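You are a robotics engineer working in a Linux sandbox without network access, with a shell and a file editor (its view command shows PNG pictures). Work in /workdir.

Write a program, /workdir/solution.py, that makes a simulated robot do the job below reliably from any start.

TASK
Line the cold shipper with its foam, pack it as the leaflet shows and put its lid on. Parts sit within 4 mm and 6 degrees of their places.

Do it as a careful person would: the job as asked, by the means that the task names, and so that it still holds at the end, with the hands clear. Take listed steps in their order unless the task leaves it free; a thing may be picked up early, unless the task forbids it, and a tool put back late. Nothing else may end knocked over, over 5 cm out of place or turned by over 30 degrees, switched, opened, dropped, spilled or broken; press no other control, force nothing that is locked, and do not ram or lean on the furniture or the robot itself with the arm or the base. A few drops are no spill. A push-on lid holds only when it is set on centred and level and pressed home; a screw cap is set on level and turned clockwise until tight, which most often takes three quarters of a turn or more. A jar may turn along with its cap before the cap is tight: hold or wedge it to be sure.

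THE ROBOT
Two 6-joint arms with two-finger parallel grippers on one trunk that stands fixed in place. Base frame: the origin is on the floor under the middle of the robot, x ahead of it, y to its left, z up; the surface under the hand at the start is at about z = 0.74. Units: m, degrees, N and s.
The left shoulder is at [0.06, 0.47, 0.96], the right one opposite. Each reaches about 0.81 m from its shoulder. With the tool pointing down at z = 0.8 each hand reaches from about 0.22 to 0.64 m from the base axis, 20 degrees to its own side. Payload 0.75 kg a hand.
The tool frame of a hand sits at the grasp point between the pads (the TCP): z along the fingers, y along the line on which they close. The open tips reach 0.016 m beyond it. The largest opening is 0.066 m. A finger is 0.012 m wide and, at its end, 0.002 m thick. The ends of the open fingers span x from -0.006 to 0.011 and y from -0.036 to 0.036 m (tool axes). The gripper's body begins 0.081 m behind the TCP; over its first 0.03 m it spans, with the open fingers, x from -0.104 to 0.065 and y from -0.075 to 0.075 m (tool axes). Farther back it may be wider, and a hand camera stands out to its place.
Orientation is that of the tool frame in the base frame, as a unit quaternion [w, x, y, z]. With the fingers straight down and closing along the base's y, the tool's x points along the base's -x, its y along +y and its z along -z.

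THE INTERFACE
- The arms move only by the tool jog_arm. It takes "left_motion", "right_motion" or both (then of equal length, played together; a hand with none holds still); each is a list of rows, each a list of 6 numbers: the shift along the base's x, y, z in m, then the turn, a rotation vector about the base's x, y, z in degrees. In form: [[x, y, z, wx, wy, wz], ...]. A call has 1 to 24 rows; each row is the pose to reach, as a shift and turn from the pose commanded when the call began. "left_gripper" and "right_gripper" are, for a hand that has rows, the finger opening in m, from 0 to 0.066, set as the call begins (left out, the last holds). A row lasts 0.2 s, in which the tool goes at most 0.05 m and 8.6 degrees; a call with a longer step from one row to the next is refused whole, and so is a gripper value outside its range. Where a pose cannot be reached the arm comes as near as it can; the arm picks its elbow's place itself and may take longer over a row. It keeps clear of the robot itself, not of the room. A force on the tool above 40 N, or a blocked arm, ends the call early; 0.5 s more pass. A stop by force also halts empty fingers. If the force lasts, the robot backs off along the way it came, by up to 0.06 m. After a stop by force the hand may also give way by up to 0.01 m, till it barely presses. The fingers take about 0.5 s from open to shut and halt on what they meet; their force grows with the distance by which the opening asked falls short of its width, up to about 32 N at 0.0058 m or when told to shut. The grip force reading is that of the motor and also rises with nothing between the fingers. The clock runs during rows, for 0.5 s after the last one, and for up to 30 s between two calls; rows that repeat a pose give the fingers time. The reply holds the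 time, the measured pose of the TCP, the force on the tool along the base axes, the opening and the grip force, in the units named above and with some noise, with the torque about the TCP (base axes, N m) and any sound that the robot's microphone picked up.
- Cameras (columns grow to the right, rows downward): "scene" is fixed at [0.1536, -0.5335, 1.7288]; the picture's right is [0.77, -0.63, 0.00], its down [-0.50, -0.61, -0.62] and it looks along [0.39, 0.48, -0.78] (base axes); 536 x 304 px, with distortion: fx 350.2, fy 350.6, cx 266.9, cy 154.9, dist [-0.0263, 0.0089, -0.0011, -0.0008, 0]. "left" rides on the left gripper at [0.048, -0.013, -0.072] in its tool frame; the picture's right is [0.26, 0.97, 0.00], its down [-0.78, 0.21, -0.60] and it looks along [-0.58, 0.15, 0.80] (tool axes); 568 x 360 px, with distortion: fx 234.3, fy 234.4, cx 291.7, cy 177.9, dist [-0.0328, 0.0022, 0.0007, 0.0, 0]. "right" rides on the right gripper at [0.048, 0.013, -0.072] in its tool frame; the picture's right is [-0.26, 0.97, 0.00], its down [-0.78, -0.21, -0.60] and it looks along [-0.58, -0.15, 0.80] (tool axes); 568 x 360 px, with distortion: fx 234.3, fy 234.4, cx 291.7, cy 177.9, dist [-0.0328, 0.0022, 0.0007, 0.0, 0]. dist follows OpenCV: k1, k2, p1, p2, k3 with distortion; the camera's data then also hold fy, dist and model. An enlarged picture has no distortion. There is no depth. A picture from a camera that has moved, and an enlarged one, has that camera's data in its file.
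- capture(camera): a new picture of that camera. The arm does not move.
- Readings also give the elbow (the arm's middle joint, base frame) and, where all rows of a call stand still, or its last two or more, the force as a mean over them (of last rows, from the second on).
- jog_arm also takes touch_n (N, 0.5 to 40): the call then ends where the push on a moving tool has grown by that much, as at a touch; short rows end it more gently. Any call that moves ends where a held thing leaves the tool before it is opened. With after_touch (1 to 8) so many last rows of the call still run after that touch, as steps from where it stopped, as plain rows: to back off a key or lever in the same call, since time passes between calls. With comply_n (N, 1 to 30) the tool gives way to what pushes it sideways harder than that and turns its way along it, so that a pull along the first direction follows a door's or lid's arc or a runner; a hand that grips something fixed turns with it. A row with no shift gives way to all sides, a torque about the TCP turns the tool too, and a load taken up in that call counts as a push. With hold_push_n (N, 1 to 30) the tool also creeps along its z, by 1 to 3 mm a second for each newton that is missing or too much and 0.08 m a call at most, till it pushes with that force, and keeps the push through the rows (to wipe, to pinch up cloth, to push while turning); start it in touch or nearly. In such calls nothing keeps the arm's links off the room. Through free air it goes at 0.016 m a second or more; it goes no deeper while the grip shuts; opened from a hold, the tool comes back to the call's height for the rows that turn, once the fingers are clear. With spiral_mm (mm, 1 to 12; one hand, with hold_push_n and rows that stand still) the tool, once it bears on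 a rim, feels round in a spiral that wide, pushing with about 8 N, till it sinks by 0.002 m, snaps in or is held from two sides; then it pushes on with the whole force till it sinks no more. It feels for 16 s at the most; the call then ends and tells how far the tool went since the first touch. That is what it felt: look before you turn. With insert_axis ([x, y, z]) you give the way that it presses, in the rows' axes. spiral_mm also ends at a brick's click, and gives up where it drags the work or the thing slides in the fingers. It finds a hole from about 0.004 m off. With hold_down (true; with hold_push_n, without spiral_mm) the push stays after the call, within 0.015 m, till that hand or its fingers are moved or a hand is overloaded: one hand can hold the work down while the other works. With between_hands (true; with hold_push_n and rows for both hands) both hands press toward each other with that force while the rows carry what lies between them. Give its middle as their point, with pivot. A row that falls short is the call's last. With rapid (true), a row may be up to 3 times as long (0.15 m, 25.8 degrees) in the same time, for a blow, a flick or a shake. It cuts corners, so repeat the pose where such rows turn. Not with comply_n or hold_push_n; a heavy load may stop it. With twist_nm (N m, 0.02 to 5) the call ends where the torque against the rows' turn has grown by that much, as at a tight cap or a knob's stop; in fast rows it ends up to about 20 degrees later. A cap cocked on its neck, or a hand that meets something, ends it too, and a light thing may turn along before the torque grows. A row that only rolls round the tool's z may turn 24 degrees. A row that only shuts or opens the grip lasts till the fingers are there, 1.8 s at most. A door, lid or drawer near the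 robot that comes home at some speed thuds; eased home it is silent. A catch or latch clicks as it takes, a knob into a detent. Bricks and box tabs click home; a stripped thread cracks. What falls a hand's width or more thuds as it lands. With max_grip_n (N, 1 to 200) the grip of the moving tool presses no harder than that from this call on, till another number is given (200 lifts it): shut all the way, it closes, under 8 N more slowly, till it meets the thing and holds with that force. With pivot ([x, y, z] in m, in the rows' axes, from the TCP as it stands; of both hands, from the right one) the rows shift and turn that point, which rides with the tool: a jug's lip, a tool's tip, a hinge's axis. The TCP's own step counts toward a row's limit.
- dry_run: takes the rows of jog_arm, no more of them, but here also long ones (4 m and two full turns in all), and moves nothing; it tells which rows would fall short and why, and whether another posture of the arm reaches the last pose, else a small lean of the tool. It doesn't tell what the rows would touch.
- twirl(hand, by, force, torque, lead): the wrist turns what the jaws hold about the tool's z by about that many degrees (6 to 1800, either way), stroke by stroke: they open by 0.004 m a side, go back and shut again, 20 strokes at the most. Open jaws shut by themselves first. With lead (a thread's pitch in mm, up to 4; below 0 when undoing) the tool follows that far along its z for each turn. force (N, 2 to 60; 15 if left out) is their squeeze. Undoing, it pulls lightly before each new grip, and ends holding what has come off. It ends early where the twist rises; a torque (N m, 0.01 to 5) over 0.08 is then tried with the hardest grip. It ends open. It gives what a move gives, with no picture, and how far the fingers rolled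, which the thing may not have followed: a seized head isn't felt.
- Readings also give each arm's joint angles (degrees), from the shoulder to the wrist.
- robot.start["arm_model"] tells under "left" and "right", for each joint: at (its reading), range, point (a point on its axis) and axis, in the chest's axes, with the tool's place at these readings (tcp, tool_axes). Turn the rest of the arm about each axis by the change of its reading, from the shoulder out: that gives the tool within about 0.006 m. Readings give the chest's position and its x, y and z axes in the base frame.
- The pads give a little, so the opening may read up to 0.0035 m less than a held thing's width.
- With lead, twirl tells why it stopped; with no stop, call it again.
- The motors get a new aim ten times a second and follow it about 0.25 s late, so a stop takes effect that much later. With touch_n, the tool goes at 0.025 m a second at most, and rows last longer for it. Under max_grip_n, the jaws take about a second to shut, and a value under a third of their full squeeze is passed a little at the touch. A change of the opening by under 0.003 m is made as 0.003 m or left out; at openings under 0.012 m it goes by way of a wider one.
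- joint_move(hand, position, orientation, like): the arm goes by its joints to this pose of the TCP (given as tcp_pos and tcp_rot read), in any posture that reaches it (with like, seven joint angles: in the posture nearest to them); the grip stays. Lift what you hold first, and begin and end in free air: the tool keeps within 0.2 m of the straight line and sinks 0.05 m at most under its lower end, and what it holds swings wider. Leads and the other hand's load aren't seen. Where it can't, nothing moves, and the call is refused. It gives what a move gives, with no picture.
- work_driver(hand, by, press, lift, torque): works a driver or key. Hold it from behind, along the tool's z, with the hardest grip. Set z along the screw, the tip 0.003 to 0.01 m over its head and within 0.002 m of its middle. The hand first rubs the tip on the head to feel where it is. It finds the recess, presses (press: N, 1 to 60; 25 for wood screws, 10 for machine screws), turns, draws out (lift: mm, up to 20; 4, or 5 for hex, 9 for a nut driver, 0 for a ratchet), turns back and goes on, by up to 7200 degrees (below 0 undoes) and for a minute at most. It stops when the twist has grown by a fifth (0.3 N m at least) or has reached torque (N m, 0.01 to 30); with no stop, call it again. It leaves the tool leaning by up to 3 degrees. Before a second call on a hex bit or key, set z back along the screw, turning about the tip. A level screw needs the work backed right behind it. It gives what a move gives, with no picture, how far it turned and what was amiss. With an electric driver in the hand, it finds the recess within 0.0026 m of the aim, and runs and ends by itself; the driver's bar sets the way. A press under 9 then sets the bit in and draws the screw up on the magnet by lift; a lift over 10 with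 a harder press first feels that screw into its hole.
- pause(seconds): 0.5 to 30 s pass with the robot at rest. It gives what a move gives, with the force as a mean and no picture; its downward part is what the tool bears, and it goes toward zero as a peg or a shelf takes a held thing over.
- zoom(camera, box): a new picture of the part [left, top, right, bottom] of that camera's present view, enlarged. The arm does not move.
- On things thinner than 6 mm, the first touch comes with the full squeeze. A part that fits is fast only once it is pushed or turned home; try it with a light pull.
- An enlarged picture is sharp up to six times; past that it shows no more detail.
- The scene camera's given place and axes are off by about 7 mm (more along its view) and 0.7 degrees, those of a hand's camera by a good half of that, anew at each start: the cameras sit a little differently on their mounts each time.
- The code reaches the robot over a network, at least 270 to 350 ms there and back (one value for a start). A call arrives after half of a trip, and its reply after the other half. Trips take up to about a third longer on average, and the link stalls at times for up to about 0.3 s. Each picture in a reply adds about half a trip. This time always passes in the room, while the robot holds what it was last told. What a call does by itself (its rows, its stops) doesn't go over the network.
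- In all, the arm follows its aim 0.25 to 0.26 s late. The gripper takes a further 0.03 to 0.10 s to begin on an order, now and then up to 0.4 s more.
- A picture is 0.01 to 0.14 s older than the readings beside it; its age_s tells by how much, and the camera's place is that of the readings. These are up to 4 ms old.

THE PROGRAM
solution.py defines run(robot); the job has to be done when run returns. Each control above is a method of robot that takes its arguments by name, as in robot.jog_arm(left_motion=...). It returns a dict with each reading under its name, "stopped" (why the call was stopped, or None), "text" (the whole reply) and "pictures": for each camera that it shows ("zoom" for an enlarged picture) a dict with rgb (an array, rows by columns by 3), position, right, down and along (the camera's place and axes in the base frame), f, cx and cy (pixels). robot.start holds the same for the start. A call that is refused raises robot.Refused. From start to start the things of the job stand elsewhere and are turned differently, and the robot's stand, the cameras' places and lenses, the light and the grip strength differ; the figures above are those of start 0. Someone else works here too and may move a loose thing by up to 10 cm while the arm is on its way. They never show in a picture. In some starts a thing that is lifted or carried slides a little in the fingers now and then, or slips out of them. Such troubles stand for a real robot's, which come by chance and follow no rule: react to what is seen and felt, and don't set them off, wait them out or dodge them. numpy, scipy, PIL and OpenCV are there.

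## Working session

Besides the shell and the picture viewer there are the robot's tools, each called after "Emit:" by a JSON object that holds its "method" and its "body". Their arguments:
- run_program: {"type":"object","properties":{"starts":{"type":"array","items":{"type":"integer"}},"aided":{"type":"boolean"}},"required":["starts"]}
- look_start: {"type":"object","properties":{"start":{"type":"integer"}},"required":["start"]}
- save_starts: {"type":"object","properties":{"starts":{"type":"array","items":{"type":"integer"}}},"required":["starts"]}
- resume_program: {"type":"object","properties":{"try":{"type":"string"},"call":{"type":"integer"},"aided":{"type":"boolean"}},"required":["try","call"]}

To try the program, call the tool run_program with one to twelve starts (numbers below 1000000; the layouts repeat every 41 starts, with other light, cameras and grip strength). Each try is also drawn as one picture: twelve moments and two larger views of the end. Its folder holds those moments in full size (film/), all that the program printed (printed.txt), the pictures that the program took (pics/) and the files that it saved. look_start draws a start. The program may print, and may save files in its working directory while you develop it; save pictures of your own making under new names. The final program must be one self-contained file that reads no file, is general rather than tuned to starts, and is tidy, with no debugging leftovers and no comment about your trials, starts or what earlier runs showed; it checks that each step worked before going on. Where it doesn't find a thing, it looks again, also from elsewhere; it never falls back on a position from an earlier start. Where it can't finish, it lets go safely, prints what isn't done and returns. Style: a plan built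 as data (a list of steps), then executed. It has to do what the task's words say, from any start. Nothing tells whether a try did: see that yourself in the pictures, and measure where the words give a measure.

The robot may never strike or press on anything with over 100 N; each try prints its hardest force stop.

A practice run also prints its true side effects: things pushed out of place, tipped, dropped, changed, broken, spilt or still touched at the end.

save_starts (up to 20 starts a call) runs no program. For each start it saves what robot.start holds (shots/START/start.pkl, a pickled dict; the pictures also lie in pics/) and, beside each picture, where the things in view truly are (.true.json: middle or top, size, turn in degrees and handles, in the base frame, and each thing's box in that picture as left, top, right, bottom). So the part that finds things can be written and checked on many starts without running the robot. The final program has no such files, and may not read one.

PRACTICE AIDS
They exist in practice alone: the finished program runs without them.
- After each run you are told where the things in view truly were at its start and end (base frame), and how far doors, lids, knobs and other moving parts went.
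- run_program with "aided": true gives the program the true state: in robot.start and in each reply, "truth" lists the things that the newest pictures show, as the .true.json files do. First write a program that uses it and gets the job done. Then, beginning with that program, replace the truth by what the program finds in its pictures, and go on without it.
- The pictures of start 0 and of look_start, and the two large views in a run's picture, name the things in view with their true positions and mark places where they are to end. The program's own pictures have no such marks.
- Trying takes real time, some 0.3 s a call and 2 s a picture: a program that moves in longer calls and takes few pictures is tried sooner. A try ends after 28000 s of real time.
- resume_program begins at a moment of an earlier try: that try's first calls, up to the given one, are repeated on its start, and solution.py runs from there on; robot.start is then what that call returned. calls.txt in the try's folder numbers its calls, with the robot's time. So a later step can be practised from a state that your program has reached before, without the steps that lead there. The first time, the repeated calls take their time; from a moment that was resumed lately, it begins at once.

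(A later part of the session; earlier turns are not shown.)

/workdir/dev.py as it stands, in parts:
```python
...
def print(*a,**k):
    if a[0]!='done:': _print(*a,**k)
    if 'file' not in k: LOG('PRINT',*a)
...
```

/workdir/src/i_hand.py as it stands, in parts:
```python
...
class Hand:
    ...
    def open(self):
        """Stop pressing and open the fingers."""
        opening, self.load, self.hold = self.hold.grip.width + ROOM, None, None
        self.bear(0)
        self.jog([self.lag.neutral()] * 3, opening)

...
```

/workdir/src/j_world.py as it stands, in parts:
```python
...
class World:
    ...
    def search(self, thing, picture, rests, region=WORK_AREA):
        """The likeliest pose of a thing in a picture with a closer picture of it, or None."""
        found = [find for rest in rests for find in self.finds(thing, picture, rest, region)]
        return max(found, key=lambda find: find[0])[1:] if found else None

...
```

Emit:
{"method": "run_program", "body": {"starts": [0,21,1,10,11,15,23,24,27,28,4,5], "aided": true}}

```text
start 0: the program ran to its end; ended at 769 s after 466 calls; force stops 0; side effects: none; picture: runs/025_start0/film.png
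truly, at the start (base frame, m): cold shipper middle [0.44, 0.048, 0.781], turned -7.0 degrees; foam floor pad middle [0.391, 0.381, 0.784], turned -84.0 degrees; long foam panel middle [0.64, 0.38, 0.788], turned -90.0 degrees; short foam panel middle [0.53, 0.444, 0.788], turned -90.0 degrees; ice brick middle [0.509, -0.118, 0.784], turned -85.0 degrees; frozen pesto jar middle [0.499, -0.294, 0.781], turned 72.0 degrees; long foam panel middle [0.585, 0.38, 0.788], turned -90.0 degrees; short foam panel middle [0.53, 0.316, 0.788], turned -90.0 degrees; ice brick middle [0.4, -0.111, 0.784], turned -76.0 degrees; frozen pesto jar middle [0.323, -0.246, 0.781], turned -32.0 degrees; shipper lid middle [0.744, -0.284, 0.768], turned -98.0 degrees; frozen sausage stromboli middle [0.525, -0.458, 0.756], turned -87.0 degrees
truly, at the end (base frame, m): cold shipper middle [0.353, -0.059, 0.781], turned -97.0 degrees; foam floor pad middle [0.354, -0.059, 0.788], turned -97.0 degrees; long foam panel middle [0.294, -0.052, 0.804], turned -97.0 degrees; short foam panel middle [0.366, 0.046, 0.804], turned -7.0 degrees; ice brick middle [0.364, 0.02, 0.8], turned -98.0 degrees; frozen pesto jar middle [0.358, -0.023, 0.797], turned 168.0 degrees; long foam panel middle [0.413, -0.066, 0.804], turned -97.0 degrees; short foam panel middle [0.342, -0.164, 0.804], turned -7.0 degrees; ice brick middle [0.345, -0.138, 0.8], turned -97.0 degrees; frozen pesto jar middle [0.349, -0.095, 0.797], turned 54.0 degrees; shipper lid middle [0.354, -0.059, 0.852], turned -97.0 degrees; frozen sausage stromboli middle [0.525, -0.458, 0.756], turned -87.0 degrees; brown pizza box lid flap middle [0.48, -0.542, 0.741], turned to 0.0 degrees (shut 90.0, open 0.0); brown pizza box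 left lid wing middle [0.364, -0.66, 0.741], turned to 0.0 degrees (shut 90.0, open 0.0); brown pizza box lid middle [0.48, -0.663, 0.741], turned to -0.0 degrees (shut 90.0, open 0.0)
truly, parts that move: brown pizza box lid flap turns from 90 (shut) to 0 (open) degrees: 0 at the start, 0 to 0 on the way, 0 at the end; brown pizza box left lid wing turns from 90 (shut) to 0 (open) degrees: 0 at the start, 0 to 0 on the way, 0 at the end; brown pizza box lid turns from 90 (shut) to 0 (open) degrees: -0 at the start, -0 to -0 on the way, -0 at the end; brown pizza box back wall turns from 90 (shut) to 0 (open) degrees: -0 at the start, -0 to -0 on the way, -0 at the end; brown pizza box right lid wing turns from 90 (shut) to 0 (open) degrees: 0 at the start, 0 to 0 on the way, 0 at the end
calls 466 pics 229 clock 769 real 818 cpu 103

start 21: the program ran to its end; ended at 931 s after 592 calls; force stops 0; side effects: none; picture: runs/025_start21/film.png
truly, at the start (base frame, m): cold shipper middle [0.483, 0.119, 0.781], turned -163.0 degrees; foam floor pad middle [0.421, 0.374, 0.784], turned -89.0 degrees; long foam panel middle [0.64, 0.38, 0.788], turned -90.0 degrees; short foam panel middle [0.53, 0.444, 0.788], turned -90.0 degrees; ice brick middle [0.355, -0.045, 0.784], turned -114.0 degrees; frozen pesto jar middle [0.443, -0.261, 0.781], turned 165.0 degrees; long foam panel middle [0.585, 0.38, 0.788], turned -90.0 degrees; short foam panel middle [0.53, 0.316, 0.788], turned -90.0 degrees; ice brick middle [0.437, -0.174, 0.784], turned -119.0 degrees; frozen pesto jar middle [0.614, -0.043, 0.781], turned -174.0 degrees; shipper lid middle [0.646, -0.233, 0.768], turned -98.0 degrees
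truly, at the end (base frame, m): cold shipper middle [0.381, 0.089, 0.781], turned 93.0 degrees; foam floor pad middle [0.382, 0.089, 0.788], turned 93.0 degrees; long foam panel middle [0.322, 0.086, 0.804], turned -87.0 degrees; short foam panel middle [0.375, 0.194, 0.804], turned -176.0 degrees; ice brick middle [0.386, 0.009, 0.8], turned -87.0 degrees; frozen pesto jar middle [0.379, 0.125, 0.797], turned -137.0 degrees; long foam panel middle [0.441, 0.092, 0.804], turned -87.0 degrees; short foam panel middle [0.388, -0.016, 0.804], turned -177.0 degrees; ice brick middle [0.376, 0.168, 0.8], turned 94.0 degrees; frozen pesto jar middle [0.384, 0.052, 0.797], turned 26.0 degrees; shipper lid middle [0.382, 0.089, 0.852], turned -87.0 degrees; frozen sausage stromboli middle [0.525, -0.458, 0.756], turned -87.0 degrees
truly, parts that move: brown pizza box lid flap turns from 90 (shut) to 0 (open) degrees: 0 at the start, 0 to 0 on the way, 0 at the end; brown pizza box left lid wing turns from 90 (shut) to 0 (open) degrees: 0 at the start, 0 to 0 on the way, 0 at the end; brown pizza box lid turns from 90 (shut) to 0 (open) degrees: -0 at the start, -0 to -0 on the way, -0 at the end; brown pizza box left back ear turns from 90 (shut) to 0 (open) degrees: 0 at the start, 0 to 0 on the way, 0 at the end; brown pizza box back wall turns from 90 (shut) to 0 (open) degrees: -0 at the start, -0 to -0 on the way, -0 at the end; brown pizza box right lid wing turns from 90 (shut) to 0 (open) degrees: 0 at the start, 0 to 0 on the way, 0 at the end
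trouble: the pesto jar has been moved
calls 592 pics 295 clock 931 real 991 cpu 125

start 1: the program ran to its end; ended at 805 s after 494 calls; force stops 0; side effects: none; picture: runs/025_start1/film.png
truly, at the start (base frame, m): cold shipper middle [0.416, 0.098, 0.781], turned 56.0 degrees; foam floor pad middle [0.354, 0.376, 0.784], turned -95.0 degrees; long foam panel middle [0.59, 0.38, 0.788], turned -90.0 degrees; short foam panel middle [0.48, 0.444, 0.788], turned -90.0 degrees; ice brick middle [0.492, -0.088, 0.784], turned -119.0 degrees; frozen pesto jar middle [0.611, -0.024, 0.781], turned -63.0 degrees; long foam panel middle [0.535, 0.38, 0.788], turned -90.0 degrees; short foam panel middle [0.48, 0.316, 0.788], turned -90.0 degrees; ice brick middle [0.384, -0.104, 0.784], turned -90.0 degrees; frozen pesto jar middle [0.296, -0.229, 0.781], turned 20.0 degrees; shipper lid middle [0.618, -0.291, 0.768], turned 27.0 degrees
truly, at the end (base frame, m): cold shipper middle [0.331, 0.067, 0.781], turned 86.0 degrees; foam floor pad middle [0.331, 0.068, 0.788], turned -94.0 degrees; long foam panel middle [0.391, 0.063, 0.804], turned -94.0 degrees; short foam panel middle [0.325, -0.039, 0.804], turned -4.0 degrees; ice brick middle [0.325, -0.012, 0.8], turned -94.0 degrees; frozen pesto jar middle [0.329, 0.032, 0.797], turned 31.0 degrees; long foam panel middle [0.272, 0.072, 0.804], turned -94.0 degrees; short foam panel middle [0.34, 0.172, 0.804], turned -4.0 degrees; ice brick middle [0.336, 0.148, 0.8], turned -94.0 degrees; frozen pesto jar middle [0.334, 0.104, 0.797], turned 45.0 degrees; shipper lid middle [0.332, 0.066, 0.852], turned 86.0 degrees; frozen sausage stromboli middle [0.475, -0.458, 0.756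], turned -87.0 degrees; brown pizza box lid flap middle [0.43, -0.542, 0.741], turned to 0.0 degrees (shut 90.0, open 0.0)
truly, parts that move: brown pizza box lid flap turns from 90 (shut) to 0 (open) degrees: 0 at the start, 0 to 0 on the way, 0 at the end; brown pizza box left lid wing turns from 90 (shut) to 0 (open) degrees: 0 at the start, 0 to 0 on the way, 0 at the end; brown pizza box lid turns from 90 (shut) to 0 (open) degrees: -0 at the start, -0 to -0 on the way, -0 at the end; brown pizza box left back ear turns from 90 (shut) to 0 (open) degrees: 0 at the start, 0 to 0 on the way, 0 at the end; brown pizza box back wall turns from 90 (shut) to 0 (open) degrees: -0 at the start, -0 to -0 on the way, -0 at the end; brown pizza box right lid wing turns from 90 (shut) to 0 (open) degrees: 0 at the start, 0 to 0 on the way, 0 at the end
calls 494 pics 242 clock 805 real 852 cpu 102

start 10: the program ran to its end; ended at 662 s after 451 calls; force stops 0; side effects: none; picture: runs/025_start10/film.png
truly, at the start (base frame, m): cold shipper middle [0.409, 0.047, 0.781], turned -62.0 degrees; foam floor pad middle [0.372, 0.346, 0.784], turned -89.0 degrees; long foam panel middle [0.59, 0.33, 0.788], turned -90.0 degrees; short foam panel middle [0.48, 0.394, 0.788], turned -90.0 degrees; ice brick middle [0.304, -0.14, 0.784], turned -74.0 degrees; frozen pesto jar middle [0.336, -0.28, 0.781], turned -148.0 degrees; long foam panel middle [0.535, 0.33, 0.788], turned -90.0 degrees; short foam panel middle [0.48, 0.266, 0.788], turned -90.0 degrees; ice brick middle [0.328, -0.203, 0.784], turned -95.0 degrees; frozen pesto jar middle [0.356, -0.408, 0.781], turned 38.0 degrees; shipper lid middle [0.561, -0.304, 0.768], turned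 -117.0 degrees
truly, at the end (base frame, m): cold shipper middle [0.317, 0.031, 0.781], turned -92.0 degrees; foam floor pad middle [0.318, 0.031, 0.788], turned -92.0 degrees; long foam panel middle [0.258, 0.034, 0.804], turned -92.0 degrees; short foam panel middle [0.321, 0.136, 0.804], turned -1.0 degrees; ice brick middle [0.316, -0.049, 0.8], turned -91.0 degrees; frozen pesto jar middle [0.317, -0.005, 0.797], turned -49.0 degrees; long foam panel middle [0.377, 0.031, 0.804], turned -92.0 degrees; short foam panel middle [0.316, -0.075, 0.804], turned -2.0 degrees; ice brick middle [0.32, 0.11, 0.8], turned -92.0 degrees; frozen pesto jar middle [0.32, 0.068, 0.797], turned 89.0 degrees; shipper lid middle [0.318, 0.031, 0.852], turned -92.0 degrees; frozen sausage stromboli middle [0.475, -0.508, 0.756], turned -87.0 degrees; brown pizza box lid flap middle [0.43, -0.592, 0.741], turned to 0.0 degrees (shut 90.0, open 0.0)
truly, parts that move: brown pizza box lid flap turns from 90 (shut) to 0 (open) degrees: 0 at the start, 0 to 0 on the way, 0 at the end; brown pizza box left lid wing turns from 90 (shut) to 0 (open) degrees: 0 at the start, 0 to 0 on the way, 0 at the end; brown pizza box lid turns from 90 (shut) to 0 (open) degrees: -0 at the start, -0 to -0 on the way, -0 at the end; brown pizza box left back ear turns from 90 (shut) to 0 (open) degrees: 0 at the start, 0 to 0 on the way, 0 at the end; brown pizza box back wall turns from 90 (shut) to 0 (open) degrees: -0 at the start, -0 to -0 on the way, -0 at the end; brown pizza box right lid wing turns from 90 (shut) to 0 (open) degrees: 0 at the start, 0 to 0 on the way, 0 at the end
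calls 451 pics 237 clock 662 real 762 cpu 96

start 11: the program ran to its end; ended at 893 s after 570 calls; force stops 0; side effects: none; picture: runs/025_start11/film.png
truly, at the start (base frame, m): cold shipper middle [0.579, 0.085, 0.781], turned 87.0 degrees; foam floor pad middle [0.385, 0.35, 0.784], turned -95.0 degrees; long foam panel middle [0.64, 0.38, 0.788], turned -90.0 degrees; short foam panel middle [0.53, 0.444, 0.788], turned -90.0 degrees; ice brick middle [0.443, -0.084, 0.784], turned -80.0 degrees; frozen pesto jar middle [0.318, -0.127, 0.781], turned 112.0 degrees; long foam panel middle [0.585, 0.38, 0.788], turned -90.0 degrees; short foam panel middle [0.53, 0.316, 0.788], turned -90.0 degrees; ice brick middle [0.446, -0.21, 0.784], turned -100.0 degrees; frozen pesto jar middle [0.403, -0.007, 0.781], turned -161.0 degrees; shipper lid middle [0.585, -0.219, 0.768], turned -93.0 degrees
truly, at the end (base frame, m): cold shipper middle [0.415, 0.134, 0.781], turned 177.0 degrees; shipper lid middle [0.415, 0.133, 0.852], turned -3.0 degrees; frozen sausage stromboli middle [0.525, -0.458, 0.756], turned -87.0 degrees
truly, parts that move: brown pizza box lid flap turns from 90 (shut) to 0 (open) degrees: 0 at the start, 0 to 0 on the way, 0 at the end; brown pizza box left lid wing turns from 90 (shut) to 0 (open) degrees: 0 at the start, 0 to 0 on the way, 0 at the end; brown pizza box left back ear turns from 90 (shut) to 0 (open) degrees: 0 at the start, 0 to 0 on the way, 0 at the end; brown pizza box lid turns from 90 (shut) to 0 (open) degrees: -0 at the start, -0 to -0 on the way, -0 at the end; brown pizza box left side turns from 90 (shut) to 0 (open) degrees: 0 at the start, 0 to 0 on the way, 0 at the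 end; brown pizza box back wall turns from 90 (shut) to 0 (open) degrees: -0 at the start, -0 to -0 on the way, -0 at the end; brown pizza box right lid wing turns from 90 (shut) to 0 (open) degrees: 0 at the start, 0 to 0 on the way, 0 at the end
calls 570 pics 297 clock 893 real 939 cpu 107

start 15: the program ran to its end; ended at 832 s after 511 calls; force stops 0; side effects: none; picture: runs/025_start15/film.png
truly, at the start (base frame, m): cold shipper middle [0.513, -0.045, 0.781], turned 12.0 degrees; foam floor pad middle [0.361, 0.342, 0.784], turned -104.0 degrees; long foam panel middle [0.59, 0.33, 0.788], turned -90.0 degrees; short foam panel middle [0.48, 0.394, 0.788], turned -90.0 degrees; ice brick middle [0.31, -0.108, 0.784], turned -93.0 degrees; frozen pesto jar middle [0.314, -0.341, 0.781], turned 55.0 degrees; long foam panel middle [0.535, 0.33, 0.788], turned -90.0 degrees; short foam panel middle [0.48, 0.266, 0.788], turned -90.0 degrees; ice brick middle [0.318, -0.199, 0.784], turned -84.0 degrees; frozen pesto jar middle [0.415, -0.309, 0.781], turned -26.0 degrees; shipper lid middle [0.617, -0.328, 0.768], turned 111.0 degrees
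truly, at the end (base frame, m): cold shipper middle [0.368, -0.081, 0.781], turned -2.0 degrees; foam floor pad middle [0.369, -0.08, 0.788], turned 178.0 degrees; long foam panel middle [0.367, -0.14, 0.804], turned -2.0 degrees; ice brick middle [0.449, -0.083, 0.8], turned -2.0 degrees; frozen pesto jar middle [0.333, -0.078, 0.797], turned 61.0 degrees; long foam panel middle [0.371, -0.021, 0.804], turned -2.0 degrees; short foam panel middle [0.474, -0.084, 0.804], turned -92.0 degrees; ice brick middle [0.289, -0.077, 0.8], turned -2.0 degrees; frozen pesto jar middle [0.406, -0.081, 0.797], turned -12.0 degrees; shipper lid middle [0.368, -0.081, 0.852], turned 178.0 degrees; frozen sausage stromboli middle [0.475, -0.508, 0.756], turned -87.0 degrees; brown pizza box lid flap middle [0.43, -0.592, 0.741], turned to 0.0 degrees (shut 90.0, open 0.0); brown pizza box left lid wing middle [0.314, -0.71, 0.741], turned to 0.0 degrees (shut 90.0, open 0.0); brown pizza box lid middle [0.43, -0.713, 0.741], turned to -0.0 degrees (shut 90.0, open 0.0); brown pizza box right lid wing middle [0.546, -0.71, 0.741], turned to 0.0 degrees (shut 90.0, open 0.0)
truly, parts that move: brown pizza box lid flap turns from 90 (shut) to 0 (open) degrees: 0 at the start, 0 to 0 on the way, 0 at the end; brown pizza box left lid wing turns from 90 (shut) to 0 (open) degrees: 0 at the start, 0 to 0 on the way, 0 at the end; brown pizza box lid turns from 90 (shut) to 0 (open) degrees: -0 at the start, -0 to -0 on the way, -0 at the end; brown pizza box left back ear turns from 90 (shut) to 0 (open) degrees: 0 at the start, 0 to 0 on the way, 0 at the end; brown pizza box back wall turns from 90 (shut) to 0 (open) degrees: -0 at the start, -0 to -0 on the way, -0 at the end; brown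 pizza box right lid wing turns from 90 (shut) to 0 (open) degrees: 0 at the start, 0 to 0 on the way, 0 at the end
trouble: the cold shipper has been moved
trouble: stopped in row 6 (right hand): the held thing left the tool; the commanded pose is now the measured one
calls 511 pics 258 clock 832 real 886 cpu 113

start 23: the program ran to its end; ended at 892 s after 542 calls; force stops 0; side effects: none; picture: runs/025_start23/film.png
truly, at the start (base frame, m): cold shipper middle [0.437, 0.115, 0.781], turned -8.0 degrees; foam floor pad middle [0.391, 0.341, 0.784], turned -92.0 degrees; long foam panel middle [0.64, 0.33, 0.788], turned -90.0 degrees; short foam panel middle [0.53, 0.394, 0.788], turned -90.0 degrees; ice brick middle [0.477, -0.059, 0.784], turned -75.0 degrees; frozen pesto jar middle [0.64, 0.044, 0.781], turned -36.0 degrees; long foam panel middle [0.585, 0.33, 0.788], turned -90.0 degrees; short foam panel middle [0.53, 0.266, 0.788], turned -90.0 degrees; ice brick middle [0.459, -0.13, 0.784], turned -123.0 degrees; frozen pesto jar middle [0.317, -0.226, 0.781], turned -90.0 degrees; shipper lid middle [0.612, -0.274, 0.768], turned -82.0 degrees
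truly, at the end (base frame, m): cold shipper middle [0.426, -0.061, 0.781], turned 8.0 degrees; foam floor pad middle [0.427, -0.06, 0.788], turned -172.0 degrees; long foam panel middle [0.436, -0.121, 0.804], turned 8.0 degrees; short foam panel middle [0.323, -0.078, 0.804], turned -82.0 degrees; ice brick middle [0.506, -0.048, 0.8], turned 8.0 degrees; frozen pesto jar middle [0.391, -0.067, 0.797], turned -45.0 degrees; long foam panel middle [0.418, -0.001, 0.804], turned 8.0 degrees; short foam panel middle [0.531, -0.046, 0.804], turned -82.0 degrees; ice brick middle [0.348, -0.073, 0.8], turned 8.0 degrees; frozen pesto jar middle [0.462, -0.055, 0.797], turned -75.0 degrees; shipper lid middle [0.426, -0.061, 0.852], turned -172.0 degrees; frozen sausage stromboli middle [0.525, -0.508, 0.756], turned -87.0 degrees; brown pizza box lid flap middle [0.48, -0.592, 0.741], turned to 0.0 degrees (shut 90.0, open 0.0); brown pizza box left lid wing middle [0.364, -0.71, 0.741], turned to 0.0 degrees (shut 90.0, open 0.0)
truly, parts that move: brown pizza box lid flap turns from 90 (shut) to 0 (open) degrees: 0 at the start, 0 to 0 on the way, 0 at the end; brown pizza box left lid wing turns from 90 (shut) to 0 (open) degrees: 0 at the start, 0 to 0 on the way, 0 at the end; brown pizza box lid turns from 90 (shut) to 0 (open) degrees: -0 at the start, -0 to -0 on the way, -0 at the end; brown pizza box back wall turns from 90 (shut) to 0 (open) degrees: -0 at the start, -0 to -0 on the way, -0 at the end; brown pizza box right lid wing turns from 90 (shut) to 0 (open) degrees: 0 at the start, 0 to 0 on the way, 0 at the end
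trouble: the pesto jar has been moved
calls 542 pics 262 clock 892 real 896 cpu 100

start 24: the program ran to its end; ended at 789 s after 517 calls; force stops 0; side effects: none; picture: runs/025_start24/film.png
truly, at the start (base frame, m): cold shipper middle [0.492, 0.079, 0.781], turned 9.0 degrees; foam floor pad middle [0.363, 0.325, 0.784], turned -92.0 degrees; long foam panel middle [0.59, 0.33, 0.788], turned -90.0 degrees; short foam panel middle [0.48, 0.394, 0.788], turned -90.0 degrees; ice brick middle [0.379, -0.113, 0.784], turned -81.0 degrees; frozen pesto jar middle [0.37, -0.327, 0.781], turned 106.0 degrees; long foam panel middle [0.535, 0.33, 0.788], turned -90.0 degrees; short foam panel middle [0.48, 0.266, 0.788], turned -90.0 degrees; ice brick middle [0.306, -0.174, 0.784], turned -78.0 degrees; frozen pesto jar middle [0.282, -0.457, 0.781], turned 81.0 degrees; shipper lid middle [0.591, -0.289, 0.768], turned -67.0 degrees; cold shipper leaflet middle [0.792, 0.131, 0.873], turned -87.0 degrees
truly, at the end (base frame, m): cold shipper middle [0.361, -0.068, 0.781], turned 1.0 degrees; foam floor pad middle [0.362, -0.068, 0.788], turned -179.0 degrees; long foam panel middle [0.363, -0.128, 0.804], turned 1.0 degrees; short foam panel middle [0.257, -0.067, 0.804], turned -89.0 degrees; ice brick middle [0.442, -0.066, 0.8], turned -179.0 degrees; frozen pesto jar middle [0.398, -0.067, 0.797], turned 120.0 degrees; long foam panel middle [0.362, -0.007, 0.804], turned 1.0 degrees; short foam panel middle [0.468, -0.065, 0.804], turned -89.0 degrees; ice brick middle [0.282, -0.068, 0.8], turned 0.0 degrees; frozen pesto jar middle [0.327, -0.069, 0.797], turned 73.0 degrees; shipper lid middle [0.361, -0.067, 0.852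], turned 1.0 degrees; frozen sausage stromboli middle [0.475, -0.508, 0.756], turned -87.0 degrees; brown pizza box lid flap middle [0.43, -0.592, 0.741], turned to 0.0 degrees (shut 90.0, open 0.0); brown pizza box left lid wing middle [0.314, -0.71, 0.741], turned to 0.0 degrees (shut 90.0, open 0.0); brown pizza box lid middle [0.43, -0.713, 0.741], turned to -0.0 degrees (shut 90.0, open 0.0)
truly, parts that move: brown pizza box lid flap turns from 90 (shut) to 0 (open) degrees: 0 at the start, 0 to 0 on the way, 0 at the end; brown pizza box left lid wing turns from 90 (shut) to 0 (open) degrees: 0 at the start, 0 to 0 on the way, 0 at the end; brown pizza box lid turns from 90 (shut) to 0 (open) degrees: -0 at the start, -0 to -0 on the way, -0 at the end; brown pizza box left back ear turns from 90 (shut) to 0 (open) degrees: 0 at the start, 0 to 0 on the way, 0 at the end; brown pizza box back wall turns from 90 (shut) to 0 (open) degrees: -0 at the start, -0 to -0 on the way, -0 at the end; brown pizza box right lid wing turns from 90 (shut) to 0 (open) degrees: 0 at the start, 0 to 0 on the way, 0 at the end
calls 517 pics 277 clock 789 real 895 cpu 107

start 27: the program ran to its end; ended at 752 s after 488 calls; force stops 0; side effects: none; picture: runs/025_start27/film.png
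truly, at the start (base frame, m): cold shipper middle [0.438, 0.153, 0.781], turned 52.0 degrees; foam floor pad middle [0.405, 0.442, 0.784], turned -89.0 degrees; long foam panel middle [0.64, 0.43, 0.788], turned -90.0 degrees; short foam panel middle [0.53, 0.494, 0.788], turned -90.0 degrees; ice brick middle [0.426, -0.058, 0.784], turned -96.0 degrees; frozen pesto jar middle [0.398, -0.33, 0.781], turned -134.0 degrees; long foam panel middle [0.585, 0.43, 0.788], turned -90.0 degrees; short foam panel middle [0.53, 0.366, 0.788], turned -90.0 degrees; ice brick middle [0.396, -0.112, 0.784], turned -89.0 degrees; frozen pesto jar middle [0.463, -0.198, 0.781], turned -179.0 degrees; shipper lid middle [0.59, -0.16, 0.768], turned -90.0 degrees
truly, at the end (base frame, m): cold shipper middle [0.439, 0.153, 0.781], turned 52.0 degrees; foam floor pad middle [0.439, 0.153, 0.788], turned -128.0 degrees; long foam panel middle [0.487, 0.117, 0.804], turned -128.0 degrees; short foam panel middle [0.375, 0.069, 0.804], turned 142.0 degrees; frozen pesto jar middle [0.417, 0.124, 0.797], turned 133.0 degrees; long foam panel middle [0.393, 0.19, 0.804], turned -128.0 degrees; ice brick middle [0.391, 0.089, 0.8], turned -128.0 degrees; frozen pesto jar middle [0.46, 0.182, 0.797], turned -85.0 degrees; shipper lid middle [0.439, 0.155, 0.852], turned -128.0 degrees
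truly, parts that move: brown pizza box lid flap turns from 90 (shut) to 0 (open) degrees: 0 at the start, 0 to 0 on the way, 0 at the end; brown pizza box left lid wing turns from 90 (shut) to 0 (open) degrees: 0 at the start, 0 to 0 on the way, 0 at the end; brown pizza box lid turns from 90 (shut) to 0 (open) degrees: -0 at the start, -0 to -0 on the way, -0 at the end; brown pizza box left back ear turns from 90 (shut) to 0 (open) degrees: 0 at the start, 0 to 0 on the way, 0 at the end; brown pizza box left side turns from 90 (shut) to 0 (open) degrees: 0 at the start, 0 to 0 on the way, 0 at the end; brown pizza box back wall turns from 90 (shut) to 0 (open) degrees: -0 at the start, -0 to -0 on the way, -0 at the end; brown pizza box right lid wing turns from 90 (shut) to 0 (open) degrees: 0 at the start, 0 to 0 on the way, 0 at the end
calls 488 pics 249 clock 752 real 827 cpu 102

start 28: the program ran to its end; ended at 1022 s after 621 calls; force stops 0; side effects: none; picture: runs/025_start28/film.png
truly, at the start (base frame, m): cold shipper middle [0.527, 0.035, 0.781], turned -110.0 degrees; foam floor pad middle [0.418, 0.323, 0.784], turned -90.0 degrees; long foam panel middle [0.64, 0.33, 0.788], turned -90.0 degrees; short foam panel middle [0.53, 0.394, 0.788], turned -90.0 degrees; ice brick middle [0.451, -0.151, 0.784], turned -71.0 degrees; frozen pesto jar middle [0.361, -0.083, 0.781], turned 5.0 degrees; long foam panel middle [0.585, 0.33, 0.788], turned -90.0 degrees; short foam panel middle [0.53, 0.266, 0.788], turned -90.0 degrees; ice brick middle [0.436, -0.216, 0.784], turned -80.0 degrees; frozen pesto jar middle [0.427, -0.317, 0.781], turned -146.0 degrees; shipper lid middle [0.602, -0.305, 0.768], turned -91.0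 degrees
truly, at the end (base frame, m): cold shipper middle [0.401, 0.032, 0.781], turned -169.0 degrees; foam floor pad middle [0.402, 0.031, 0.788], turned -170.0 degrees; long foam panel middle [0.413, -0.027, 0.804], turned 10.0 degrees; short foam panel middle [0.298, 0.013, 0.804], turned -79.0 degrees; ice brick middle [0.481, 0.045, 0.8], turned 10.0 degrees; frozen pesto jar middle [0.367, 0.025, 0.797], turned -46.0 degrees; long foam panel middle [0.391, 0.091, 0.804], turned 11.0 degrees; short foam panel middle [0.506, 0.051, 0.804], turned -79.0 degrees; ice brick middle [0.323, 0.017, 0.8], turned -170.0 degrees; frozen pesto jar middle [0.438, 0.037, 0.797], turned -34.0 degrees; shipper lid middle [0.402, 0.031, 0.852], turned -169.0 degrees; frozen sausage stromboli middle [0.525, -0.508, 0.756], turned -87.0 degrees
truly, parts that move: brown pizza box lid flap turns from 90 (shut) to 0 (open) degrees: 0 at the start, 0 to 0 on the way, 0 at the end; brown pizza box left lid wing turns from 90 (shut) to 0 (open) degrees: 0 at the start, 0 to 0 on the way, 0 at the end; brown pizza box left back ear turns from 90 (shut) to 0 (open) degrees: 0 at the start, 0 to 0 on the way, 0 at the end; brown pizza box lid turns from 90 (shut) to 0 (open) degrees: -0 at the start, -0 to -0 on the way, -0 at the end; brown pizza box back wall turns from 90 (shut) to 0 (open) degrees: -0 at the start, -0 to -0 on the way, -0 at the end; brown pizza box right lid wing turns from 90 (shut) to 0 (open) degrees: 0 at the start, 0 to 0 on the way, 0 at the end; brown pizza box left side turns from 90 (shut) to 0 (open) degrees: 0 at the start, 0 to 0 on the way, 0 at the end
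trouble: the pesto jar has been moved
trouble: stopped in row 16 (left hand): the held thing left the tool; the commanded pose is now the measured one
trouble: the pesto jar has been moved
calls 621 pics 303 clock 1022 real 1014 cpu 132

start 4: the program ran to its end; ended at 993 s after 581 calls; force stops 0; side effects: none; picture: runs/025_start4/film.png
truly, at the start (base frame, m): cold shipper middle [0.471, 0.15, 0.781], turned -110.0 degrees; foam floor pad middle [0.4, 0.455, 0.784], turned -81.0 degrees; long foam panel middle [0.64, 0.43, 0.788], turned -90.0 degrees; short foam panel middle [0.53, 0.494, 0.788], turned -90.0 degrees; ice brick middle [0.492, -0.043, 0.784], turned -108.0 degrees; frozen pesto jar middle [0.335, -0.185, 0.781], turned -173.0 degrees; long foam panel middle [0.585, 0.43, 0.788], turned -90.0 degrees; short foam panel middle [0.53, 0.366, 0.788], turned -90.0 degrees; ice brick middle [0.418, -0.124, 0.784], turned -97.0 degrees; frozen pesto jar middle [0.47, -0.237, 0.781], turned -57.0 degrees; shipper lid middle [0.682, -0.209, 0.768], turned 93.0 degrees
truly, at the end (base frame, m): cold shipper middle [0.381, 0.165, 0.781], turned -95.0 degrees; shipper lid middle [0.382, 0.165, 0.852], turned 85.0 degrees
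truly, parts that move: brown pizza box lid flap turns from 90 (shut) to 0 (open) degrees: 0 at the start, 0 to 0 on the way, 0 at the end; brown pizza box left lid wing turns from 90 (shut) to 0 (open) degrees: 0 at the start, 0 to 0 on the way, 0 at the end; brown pizza box lid turns from 90 (shut) to 0 (open) degrees: -0 at the start, -0 to -0 on the way, -0 at the end; brown pizza box left back ear turns from 90 (shut) to 0 (open) degrees: 0 at the start, 0 to 0 on the way, 0 at the end; brown pizza box left side turns from 90 (shut) to 0 (open) degrees: 0 at the start, 0 to 0 on the way, 0 at the end; brown pizza box back wall turns from 90 (shut) to 0 (open) degrees: -0 at the start, -0 to -0 on the way, -0 at the end; brown pizza box right lid wing turns from 90 (shut) to 0 (open) degrees: 0 at the start, 0 to 0 on the way, 0 at the end
calls 581 pics 288 clock 993 real 985 cpu 138

start 5: the program ran to its end; ended at 1000 s after 618 calls; force stops 0; side effects: none; picture: runs/025_start5/film.png
truly, at the start (base frame, m): cold shipper middle [0.538, 0.046, 0.781], turned 1.0 degrees; foam floor pad middle [0.445, 0.405, 0.784], turned -86.0 degrees; long foam panel middle [0.69, 0.38, 0.788], turned -90.0 degrees; short foam panel middle [0.58, 0.444, 0.788], turned -90.0 degrees; ice brick middle [0.432, -0.109, 0.784], turned -87.0 degrees; frozen pesto jar middle [0.494, -0.257, 0.781], turned -96.0 degrees; long foam panel middle [0.635, 0.38, 0.788], turned -90.0 degrees; short foam panel middle [0.58, 0.316, 0.788], turned -90.0 degrees; ice brick middle [0.462, -0.171, 0.784], turned -75.0 degrees; frozen pesto jar middle [0.405, -0.309, 0.781], turned 90.0 degrees; shipper lid middle [0.631, -0.243, 0.768], turned -93.0 degrees
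truly, at the end (base frame, m): cold shipper middle [0.413, 0.12, 0.781], turned -88.0 degrees; shipper lid middle [0.414, 0.119, 0.852], turned -89.0 degrees
truly, parts that move: brown pizza box lid flap turns from 90 (shut) to 0 (open) degrees: 0 at the start, 0 to 0 on the way, 0 at the end; brown pizza box left lid wing turns from 90 (shut) to 0 (open) degrees: 0 at the start, 0 to 0 on the way, 0 at the end; brown pizza box left back ear turns from 90 (shut) to 0 (open) degrees: 0 at the start, 0 to 0 on the way, 0 at the end; brown pizza box left side turns from 90 (shut) to 0 (open) degrees: 0 at the start, 0 to 0 on the way, 0 at the end; brown pizza box lid turns from 90 (shut) to 0 (open) degrees: -0 at the start, -0 to -0 on the way, -0 at the end; brown pizza box back wall turns from 90 (shut) to 0 (open) degrees: -0 at the start, -0 to -0 on the way, -0 at the end; brown pizza box right lid wing turns from 90 (shut) to 0 (open) degrees: 0 at the start, 0 to 0 on the way, 0 at the end
trouble: the foam floor pad has been moved
calls 618 pics 310 clock 1000 real 1043 cpu 137
```

```bash
cd /workdir && cat a_rel.py | head -30; cat > a_placed.py <<'E'
import sys,glob,re,numpy as np
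seats={'foam floor pad':[(0,0,7)],'long foam panel':[(0,59.5,23),(0,-59.5,23)],'short foam panel':[(105.5,0,23),(-105.5,0,23)],'ice brick':[(80,0,19),(-80,0,19)],'pesto jar':[(36,0,16),(-36,0,16)],'shipper lid':[(0,0,71)]}
for d in sorted(glob.glob('runs/%s_*'%sys.argv[1])):
    out=[]
    for l in open(d+'/log.txt'):
        m=re.search(r'PLACED (.*) est\(.* true\((.*)\) yaw (\S+) tilt (\S+)',l)
        if m:
            p=np.array(m[2].split(),float); e=min(np.linalg.norm(p-s) for s in seats[m[1]])
            out.append('%s%.1f/%s/%s'%(m[1][:2],e,m[3] if 'jar' not in m[1] else '',m[4]))
    print(d[5:],' '.join(out))
E
python3 a_placed.py 025
```

```text
import glob,re,sys,numpy as np,collections
np.set_printoptions(precision=1,suppress=True)
D=collections.defaultdict(list)
for f in sorted(sum((glob.glob(f'runs/{r}_*/log.txt') for r in sys.argv[1:]),[])):
    name=None
    for l in open(f):
        if 'GRASP' in l: name=re.search(r'GRASP (.*?) (left|right)',l).group(1)
        m=re.search(r'(REL|PLACED).* est\((.*?)\) yaw (\S+) tilt (\S+) true\((.*?)\) yaw (\S+) tilt (\S+)',l)
        if m:
            e=np.array(m.group(2).split(),float)-np.array(m.group(5).split(),float)
            if np.abs(e).max()<25: D[(name,m.group(1))].append((*e,float(m.group(4))-float(m.group(7)),f.split('/')[1][9:]+'@'+l.split()[0][1:]))
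for k,v in D.items():
    a=np.array([x[:4] for x in v]); o=np.argsort(-np.linalg.norm(a[:,:3],axis=1))[:3]
    print(k,len(a),'mean',a.mean(0),'sd',a.std(0),'worst',*[f'{a[i]}{v[i][4]}' for i in o])
025_start0 fo41.0/0/0 lo41.0/0/0 lo41.0/1/0 sh41.0/0/0 sh41.0/1/0 ic41.0/0/0 ic41.0/-1/0 pe41.0//0 pe41.0//0 sh41.0/0/0
025_start1 fo41.0/0/0 lo41.0/1/0 lo41.0/0/0 sh41.0/0/0 sh41.0/0/0 ic41.0/0/0 ic41.0/0/0 pe41.0//0 pe41.0//0 sh41.0/0/0
025_start10 fo41.0/0/0 lo41.1/0/0 lo41.0/0/0 sh41.0/-1/0 sh41.0/1/0 ic41.0/0/0 ic41.0/-1/0 pe41.0//0 pe41.0//0 sh41.0/0/0
025_start11 fo41.0/0/0 lo41.0/0/0 lo41.0/0/0 sh41.0/0/0 sh41.0/0/0 ic41.0/0/0 ic41.1/0/0 pe41.1//0 pe41.0//0 sh41.0/0/0
025_start15 fo41.0/0/0 lo41.0/0/0 lo41.0/0/0 sh41.0/0/0 sh41.0/0/0 ic41.0/0/0 ic41.0/0/0 pe41.0//0 pe41.0//0 sh41.0/0/0
025_start21 fo41.0/-1/0 lo41.0/0/0 lo41.0/0/0 sh41.0/0/0 sh41.0/0/0 ic41.0/0/0 ic41.0/0/0 pe41.0//0 pe41.0//0 pe41.0//0 sh41.0/0/0
025_start23 fo41.0/0/0 lo41.0/0/0 lo41.0/0/0 sh41.0/0/0 sh41.0/0/0 ic41.1/0/0 ic41.0/0/0 pe41.0//0 pe41.0//0 sh41.0/0/0
025_start24 fo41.0/0/0 lo41.0/0/0 lo41.0/0/0 sh41.0/0/0 sh41.0/-1/0 ic41.0/0/0 ic41.0/0/0 pe41.0//0 pe41.1//0 sh41.0/0/0
025_start27 fo41.0/0/0 lo41.0/0/0 lo41.0/0/0 sh41.0/0/0 sh41.0/0/0 ic41.0/0/0 ic41.0/0/0 pe41.0//0 pe41.0//0 sh41.0/0/0
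025_start28 fo41.0/0/0 lo41.0/0/0 lo41.0/0/0 sh41.0/0/0 sh41.0/0/0 ic41.1/0/0 ic41.0/-1/0 pe41.1//0 pe41.0//0 sh41.0/0/0
025_start4 fo41.0/-1/0 lo41.0/0/0 lo41.0/0/0 sh41.0/0/0 sh41.0/0/0 ic41.1/0/0 ic41.0/0/0 pe41.1//0 pe41.1//0 sh41.0/0/0
025_start5 fo41.0/-1/0 lo41.0/0/0 lo41.0/0/0 sh41.0/0/0 sh41.1/-1/0 ic41.0/-1/0 ic41.0/0/0 pe41.0//0 pe41.0//0 sh41.1/-1/0 sh41.0/-1/0
```

View /workdir/runs/025_start28/film.png

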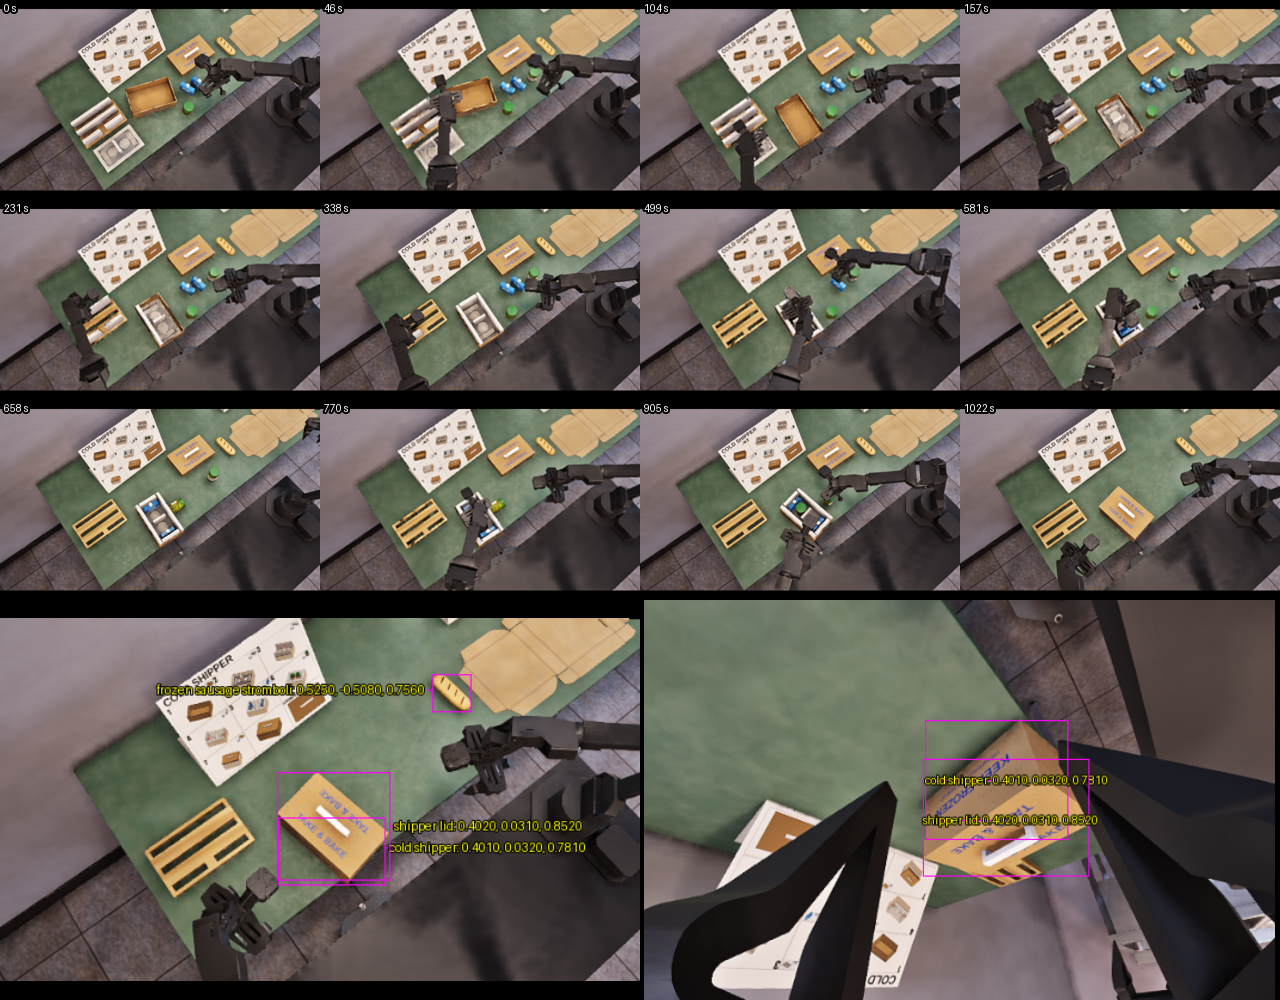

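```bash
cd /workdir && sed -i 's/p=np.array(m\[2\].split(),float);/p=np.array(m[2].split(),float)-(0,0,41);/' a_placed.py && python3 a_placed.py 025; grep "PLACED pe" runs/025_start21/log.txt; grep "PLACED shipper lid" runs/025_start5/log.txt; python3 a_rel.py 025 | grep PLACED
```

```text
025_start0 fo0.0/0/0 lo1.3/0/0 lo1.3/1/0 sh1.2/0/0 sh0.8/1/0 ic1.3/0/0 ic0.5/-1/0 pe0.4//0 pe0.7//0 sh1.0/0/0
025_start1 fo1.4/0/0 lo0.7/1/0 lo1.1/0/0 sh1.8/0/0 sh0.8/0/0 ic2.0/0/0 ic0.4/0/0 pe1.2//0 pe1.0//0 sh1.4/0/0
025_start10 fo0.0/0/0 lo2.2/0/0 lo1.2/0/0 sh0.5/-1/0 sh1.5/1/0 ic0.4/0/0 ic1.9/-1/0 pe0.6//0 pe2.0//0 sh1.0/0/0
025_start11 fo1.4/0/0 lo0.6/0/0 lo1.2/0/0 sh0.8/0/0 sh0.6/0/0 ic1.4/0/0 ic2.2/0/0 pe2.1//0 pe1.3//0 sh1.0/0/0
025_start15 fo1.0/0/0 lo0.4/0/0 lo1.1/0/0 sh1.6/0/0 sh1.6/0/0 ic0.8/0/0 ic0.8/0/0 pe1.6//0 pe2.0//0 sh0.0/0/0
025_start21 fo0.0/-1/0 lo1.2/0/0 lo1.0/0/0 sh0.8/0/0 sh1.8/0/0 ic1.1/0/0 ic0.9/0/0 pe1.1//0 pe1.1//0 pe0.1//0 sh1.0/0/0
025_start23 fo1.0/0/0 lo1.1/0/0 lo0.3/0/0 sh0.6/0/0 sh1.7/0/0 ic2.4/0/0 ic0.5/0/0 pe1.0//0 pe1.2//0 sh0.0/0/0
025_start24 fo0.0/0/0 lo1.6/0/0 lo0.4/0/0 sh0.6/0/0 sh1.7/-1/0 ic1.4/0/0 ic0.0/0/0 pe1.1//0 pe2.0//0 sh1.0/0/0
025_start27 fo0.0/0/0 lo0.4/0/0 lo0.7/0/0 sh1.3/0/0 sh1.3/0/0 ic0.3/0/0 ic1.0/0/0 pe1.3//0 pe0.6//0 sh2.0/0/0
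025_start28 fo0.0/0/0 lo0.9/0/0 lo0.6/0/0 sh1.8/0/0 sh1.3/0/0 ic2.7/0/0 ic0.9/-1/0 pe3.3//0 pe1.4//0 sh1.4/0/0
025_start4 fo0.0/-1/0 lo1.1/0/0 lo1.3/0/0 sh1.3/0/0 sh0.9/0/0 ic2.2/0/0 ic1.0/0/0 pe2.6//0 pe3.0//0 sh1.0/0/0
025_start5 fo1.0/-1/0 lo1.2/0/0 lo1.0/0/0 sh0.7/0/0 sh2.2/-1/0 ic1.1/-1/0 ic1.1/0/0 pe0.7//0 pe1.2//0 sh2.8/-1/0 sh1.4/-1/0
[438 707] PLACED pesto jar est(39.7 0.0 57.8) yaw 29.9 tilt 1.7 true(36.1 1.1 57.0) yaw -34 tilt 0
[481 762] PLACED pesto jar est(36.8 0.0 56.4) yaw -1.5 tilt 1.5 true(36.1 1.1 57.0) yaw 23 tilt 0
[545 868] PLACED pesto jar est(-36.4 -0.9 56.6) yaw 44.7 tilt 1.1 true(-36.1 -0.1 57.0) yaw 40 tilt 0
[577 947] PLACED shipper lid est(-0.0 1.1 114.2) yaw -0.3 tilt 0.5 true(2.1 1.9 112.0) yaw -1 tilt 0
[617 994] PLACED shipper lid est(0.5 0.8 112.1) yaw -0.1 tilt 0.5 true(1.0 1.0 112.0) yaw -1 tilt 0
('foam floor pad', 'PLACED') 12 mean [0.  0.1 0.1 0.3] sd [0.6 0.4 0.1 0.1] worst [-0.5  0.8  0.1  0.3]5@82 [ 0.9 -0.   0.1  0.4]28@76 [0.8 0.1 0.2 0.3]11@98
('long foam panel', 'PLACED') 24 mean [-0.3 -0.3  0.   0.5] sd [0.7 0.8 0.7 0.3] worst [-2.1 -2.3  1.7  1.1]21@113 [-0.9 -2.5  1.5  0.4]21@150 [-1.  -1.3  1.2  0.7]11@179
('short foam panel', 'PLACED') 24 mean [-0.1  0.3 -0.2  0.7] sd [0.8 0.9 0.4 0.5] worst [1.2 2.1 1.1 2.3]24@266 [-2.2 -0.5 -0.1  1.2]28@247 [-0.9 -1.8 -0.1  0.6]21@228
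('ice brick', 'PLACED') 24 mean [-0.2 -0.2  0.1  0.3] sd [0.6 0.7 0.3 0.2] worst [-1.  -1.8  0.4  0.6]23@285 [ 1.6 -0.3  0.1  0.4]5@385 [-0.9  0.9  0.4  0.3]4@293
('pesto jar', 'PLACED') 25 mean [-0.1 -0.2 -0.8  1. ] sd [1.1 0.7 0.4 0.3] worst [ 3.6 -1.1  0.8  1.7]21@438 [-1.  -1.6 -1.4  0.7]15@423 [-1.  -1.6 -1.1  0.8]15@466
('shipper lid', 'PLACED') 13 mean [-0.3 -0.3  0.5  0.2] sd [0.8 0.8 0.9 0.2] worst [-2.1 -0.8  2.2  0.5]5@577 [1.3 1.1 1.9 0.5]1@493 [-1.2 -1.5 -1.4  0.3]27@487
```

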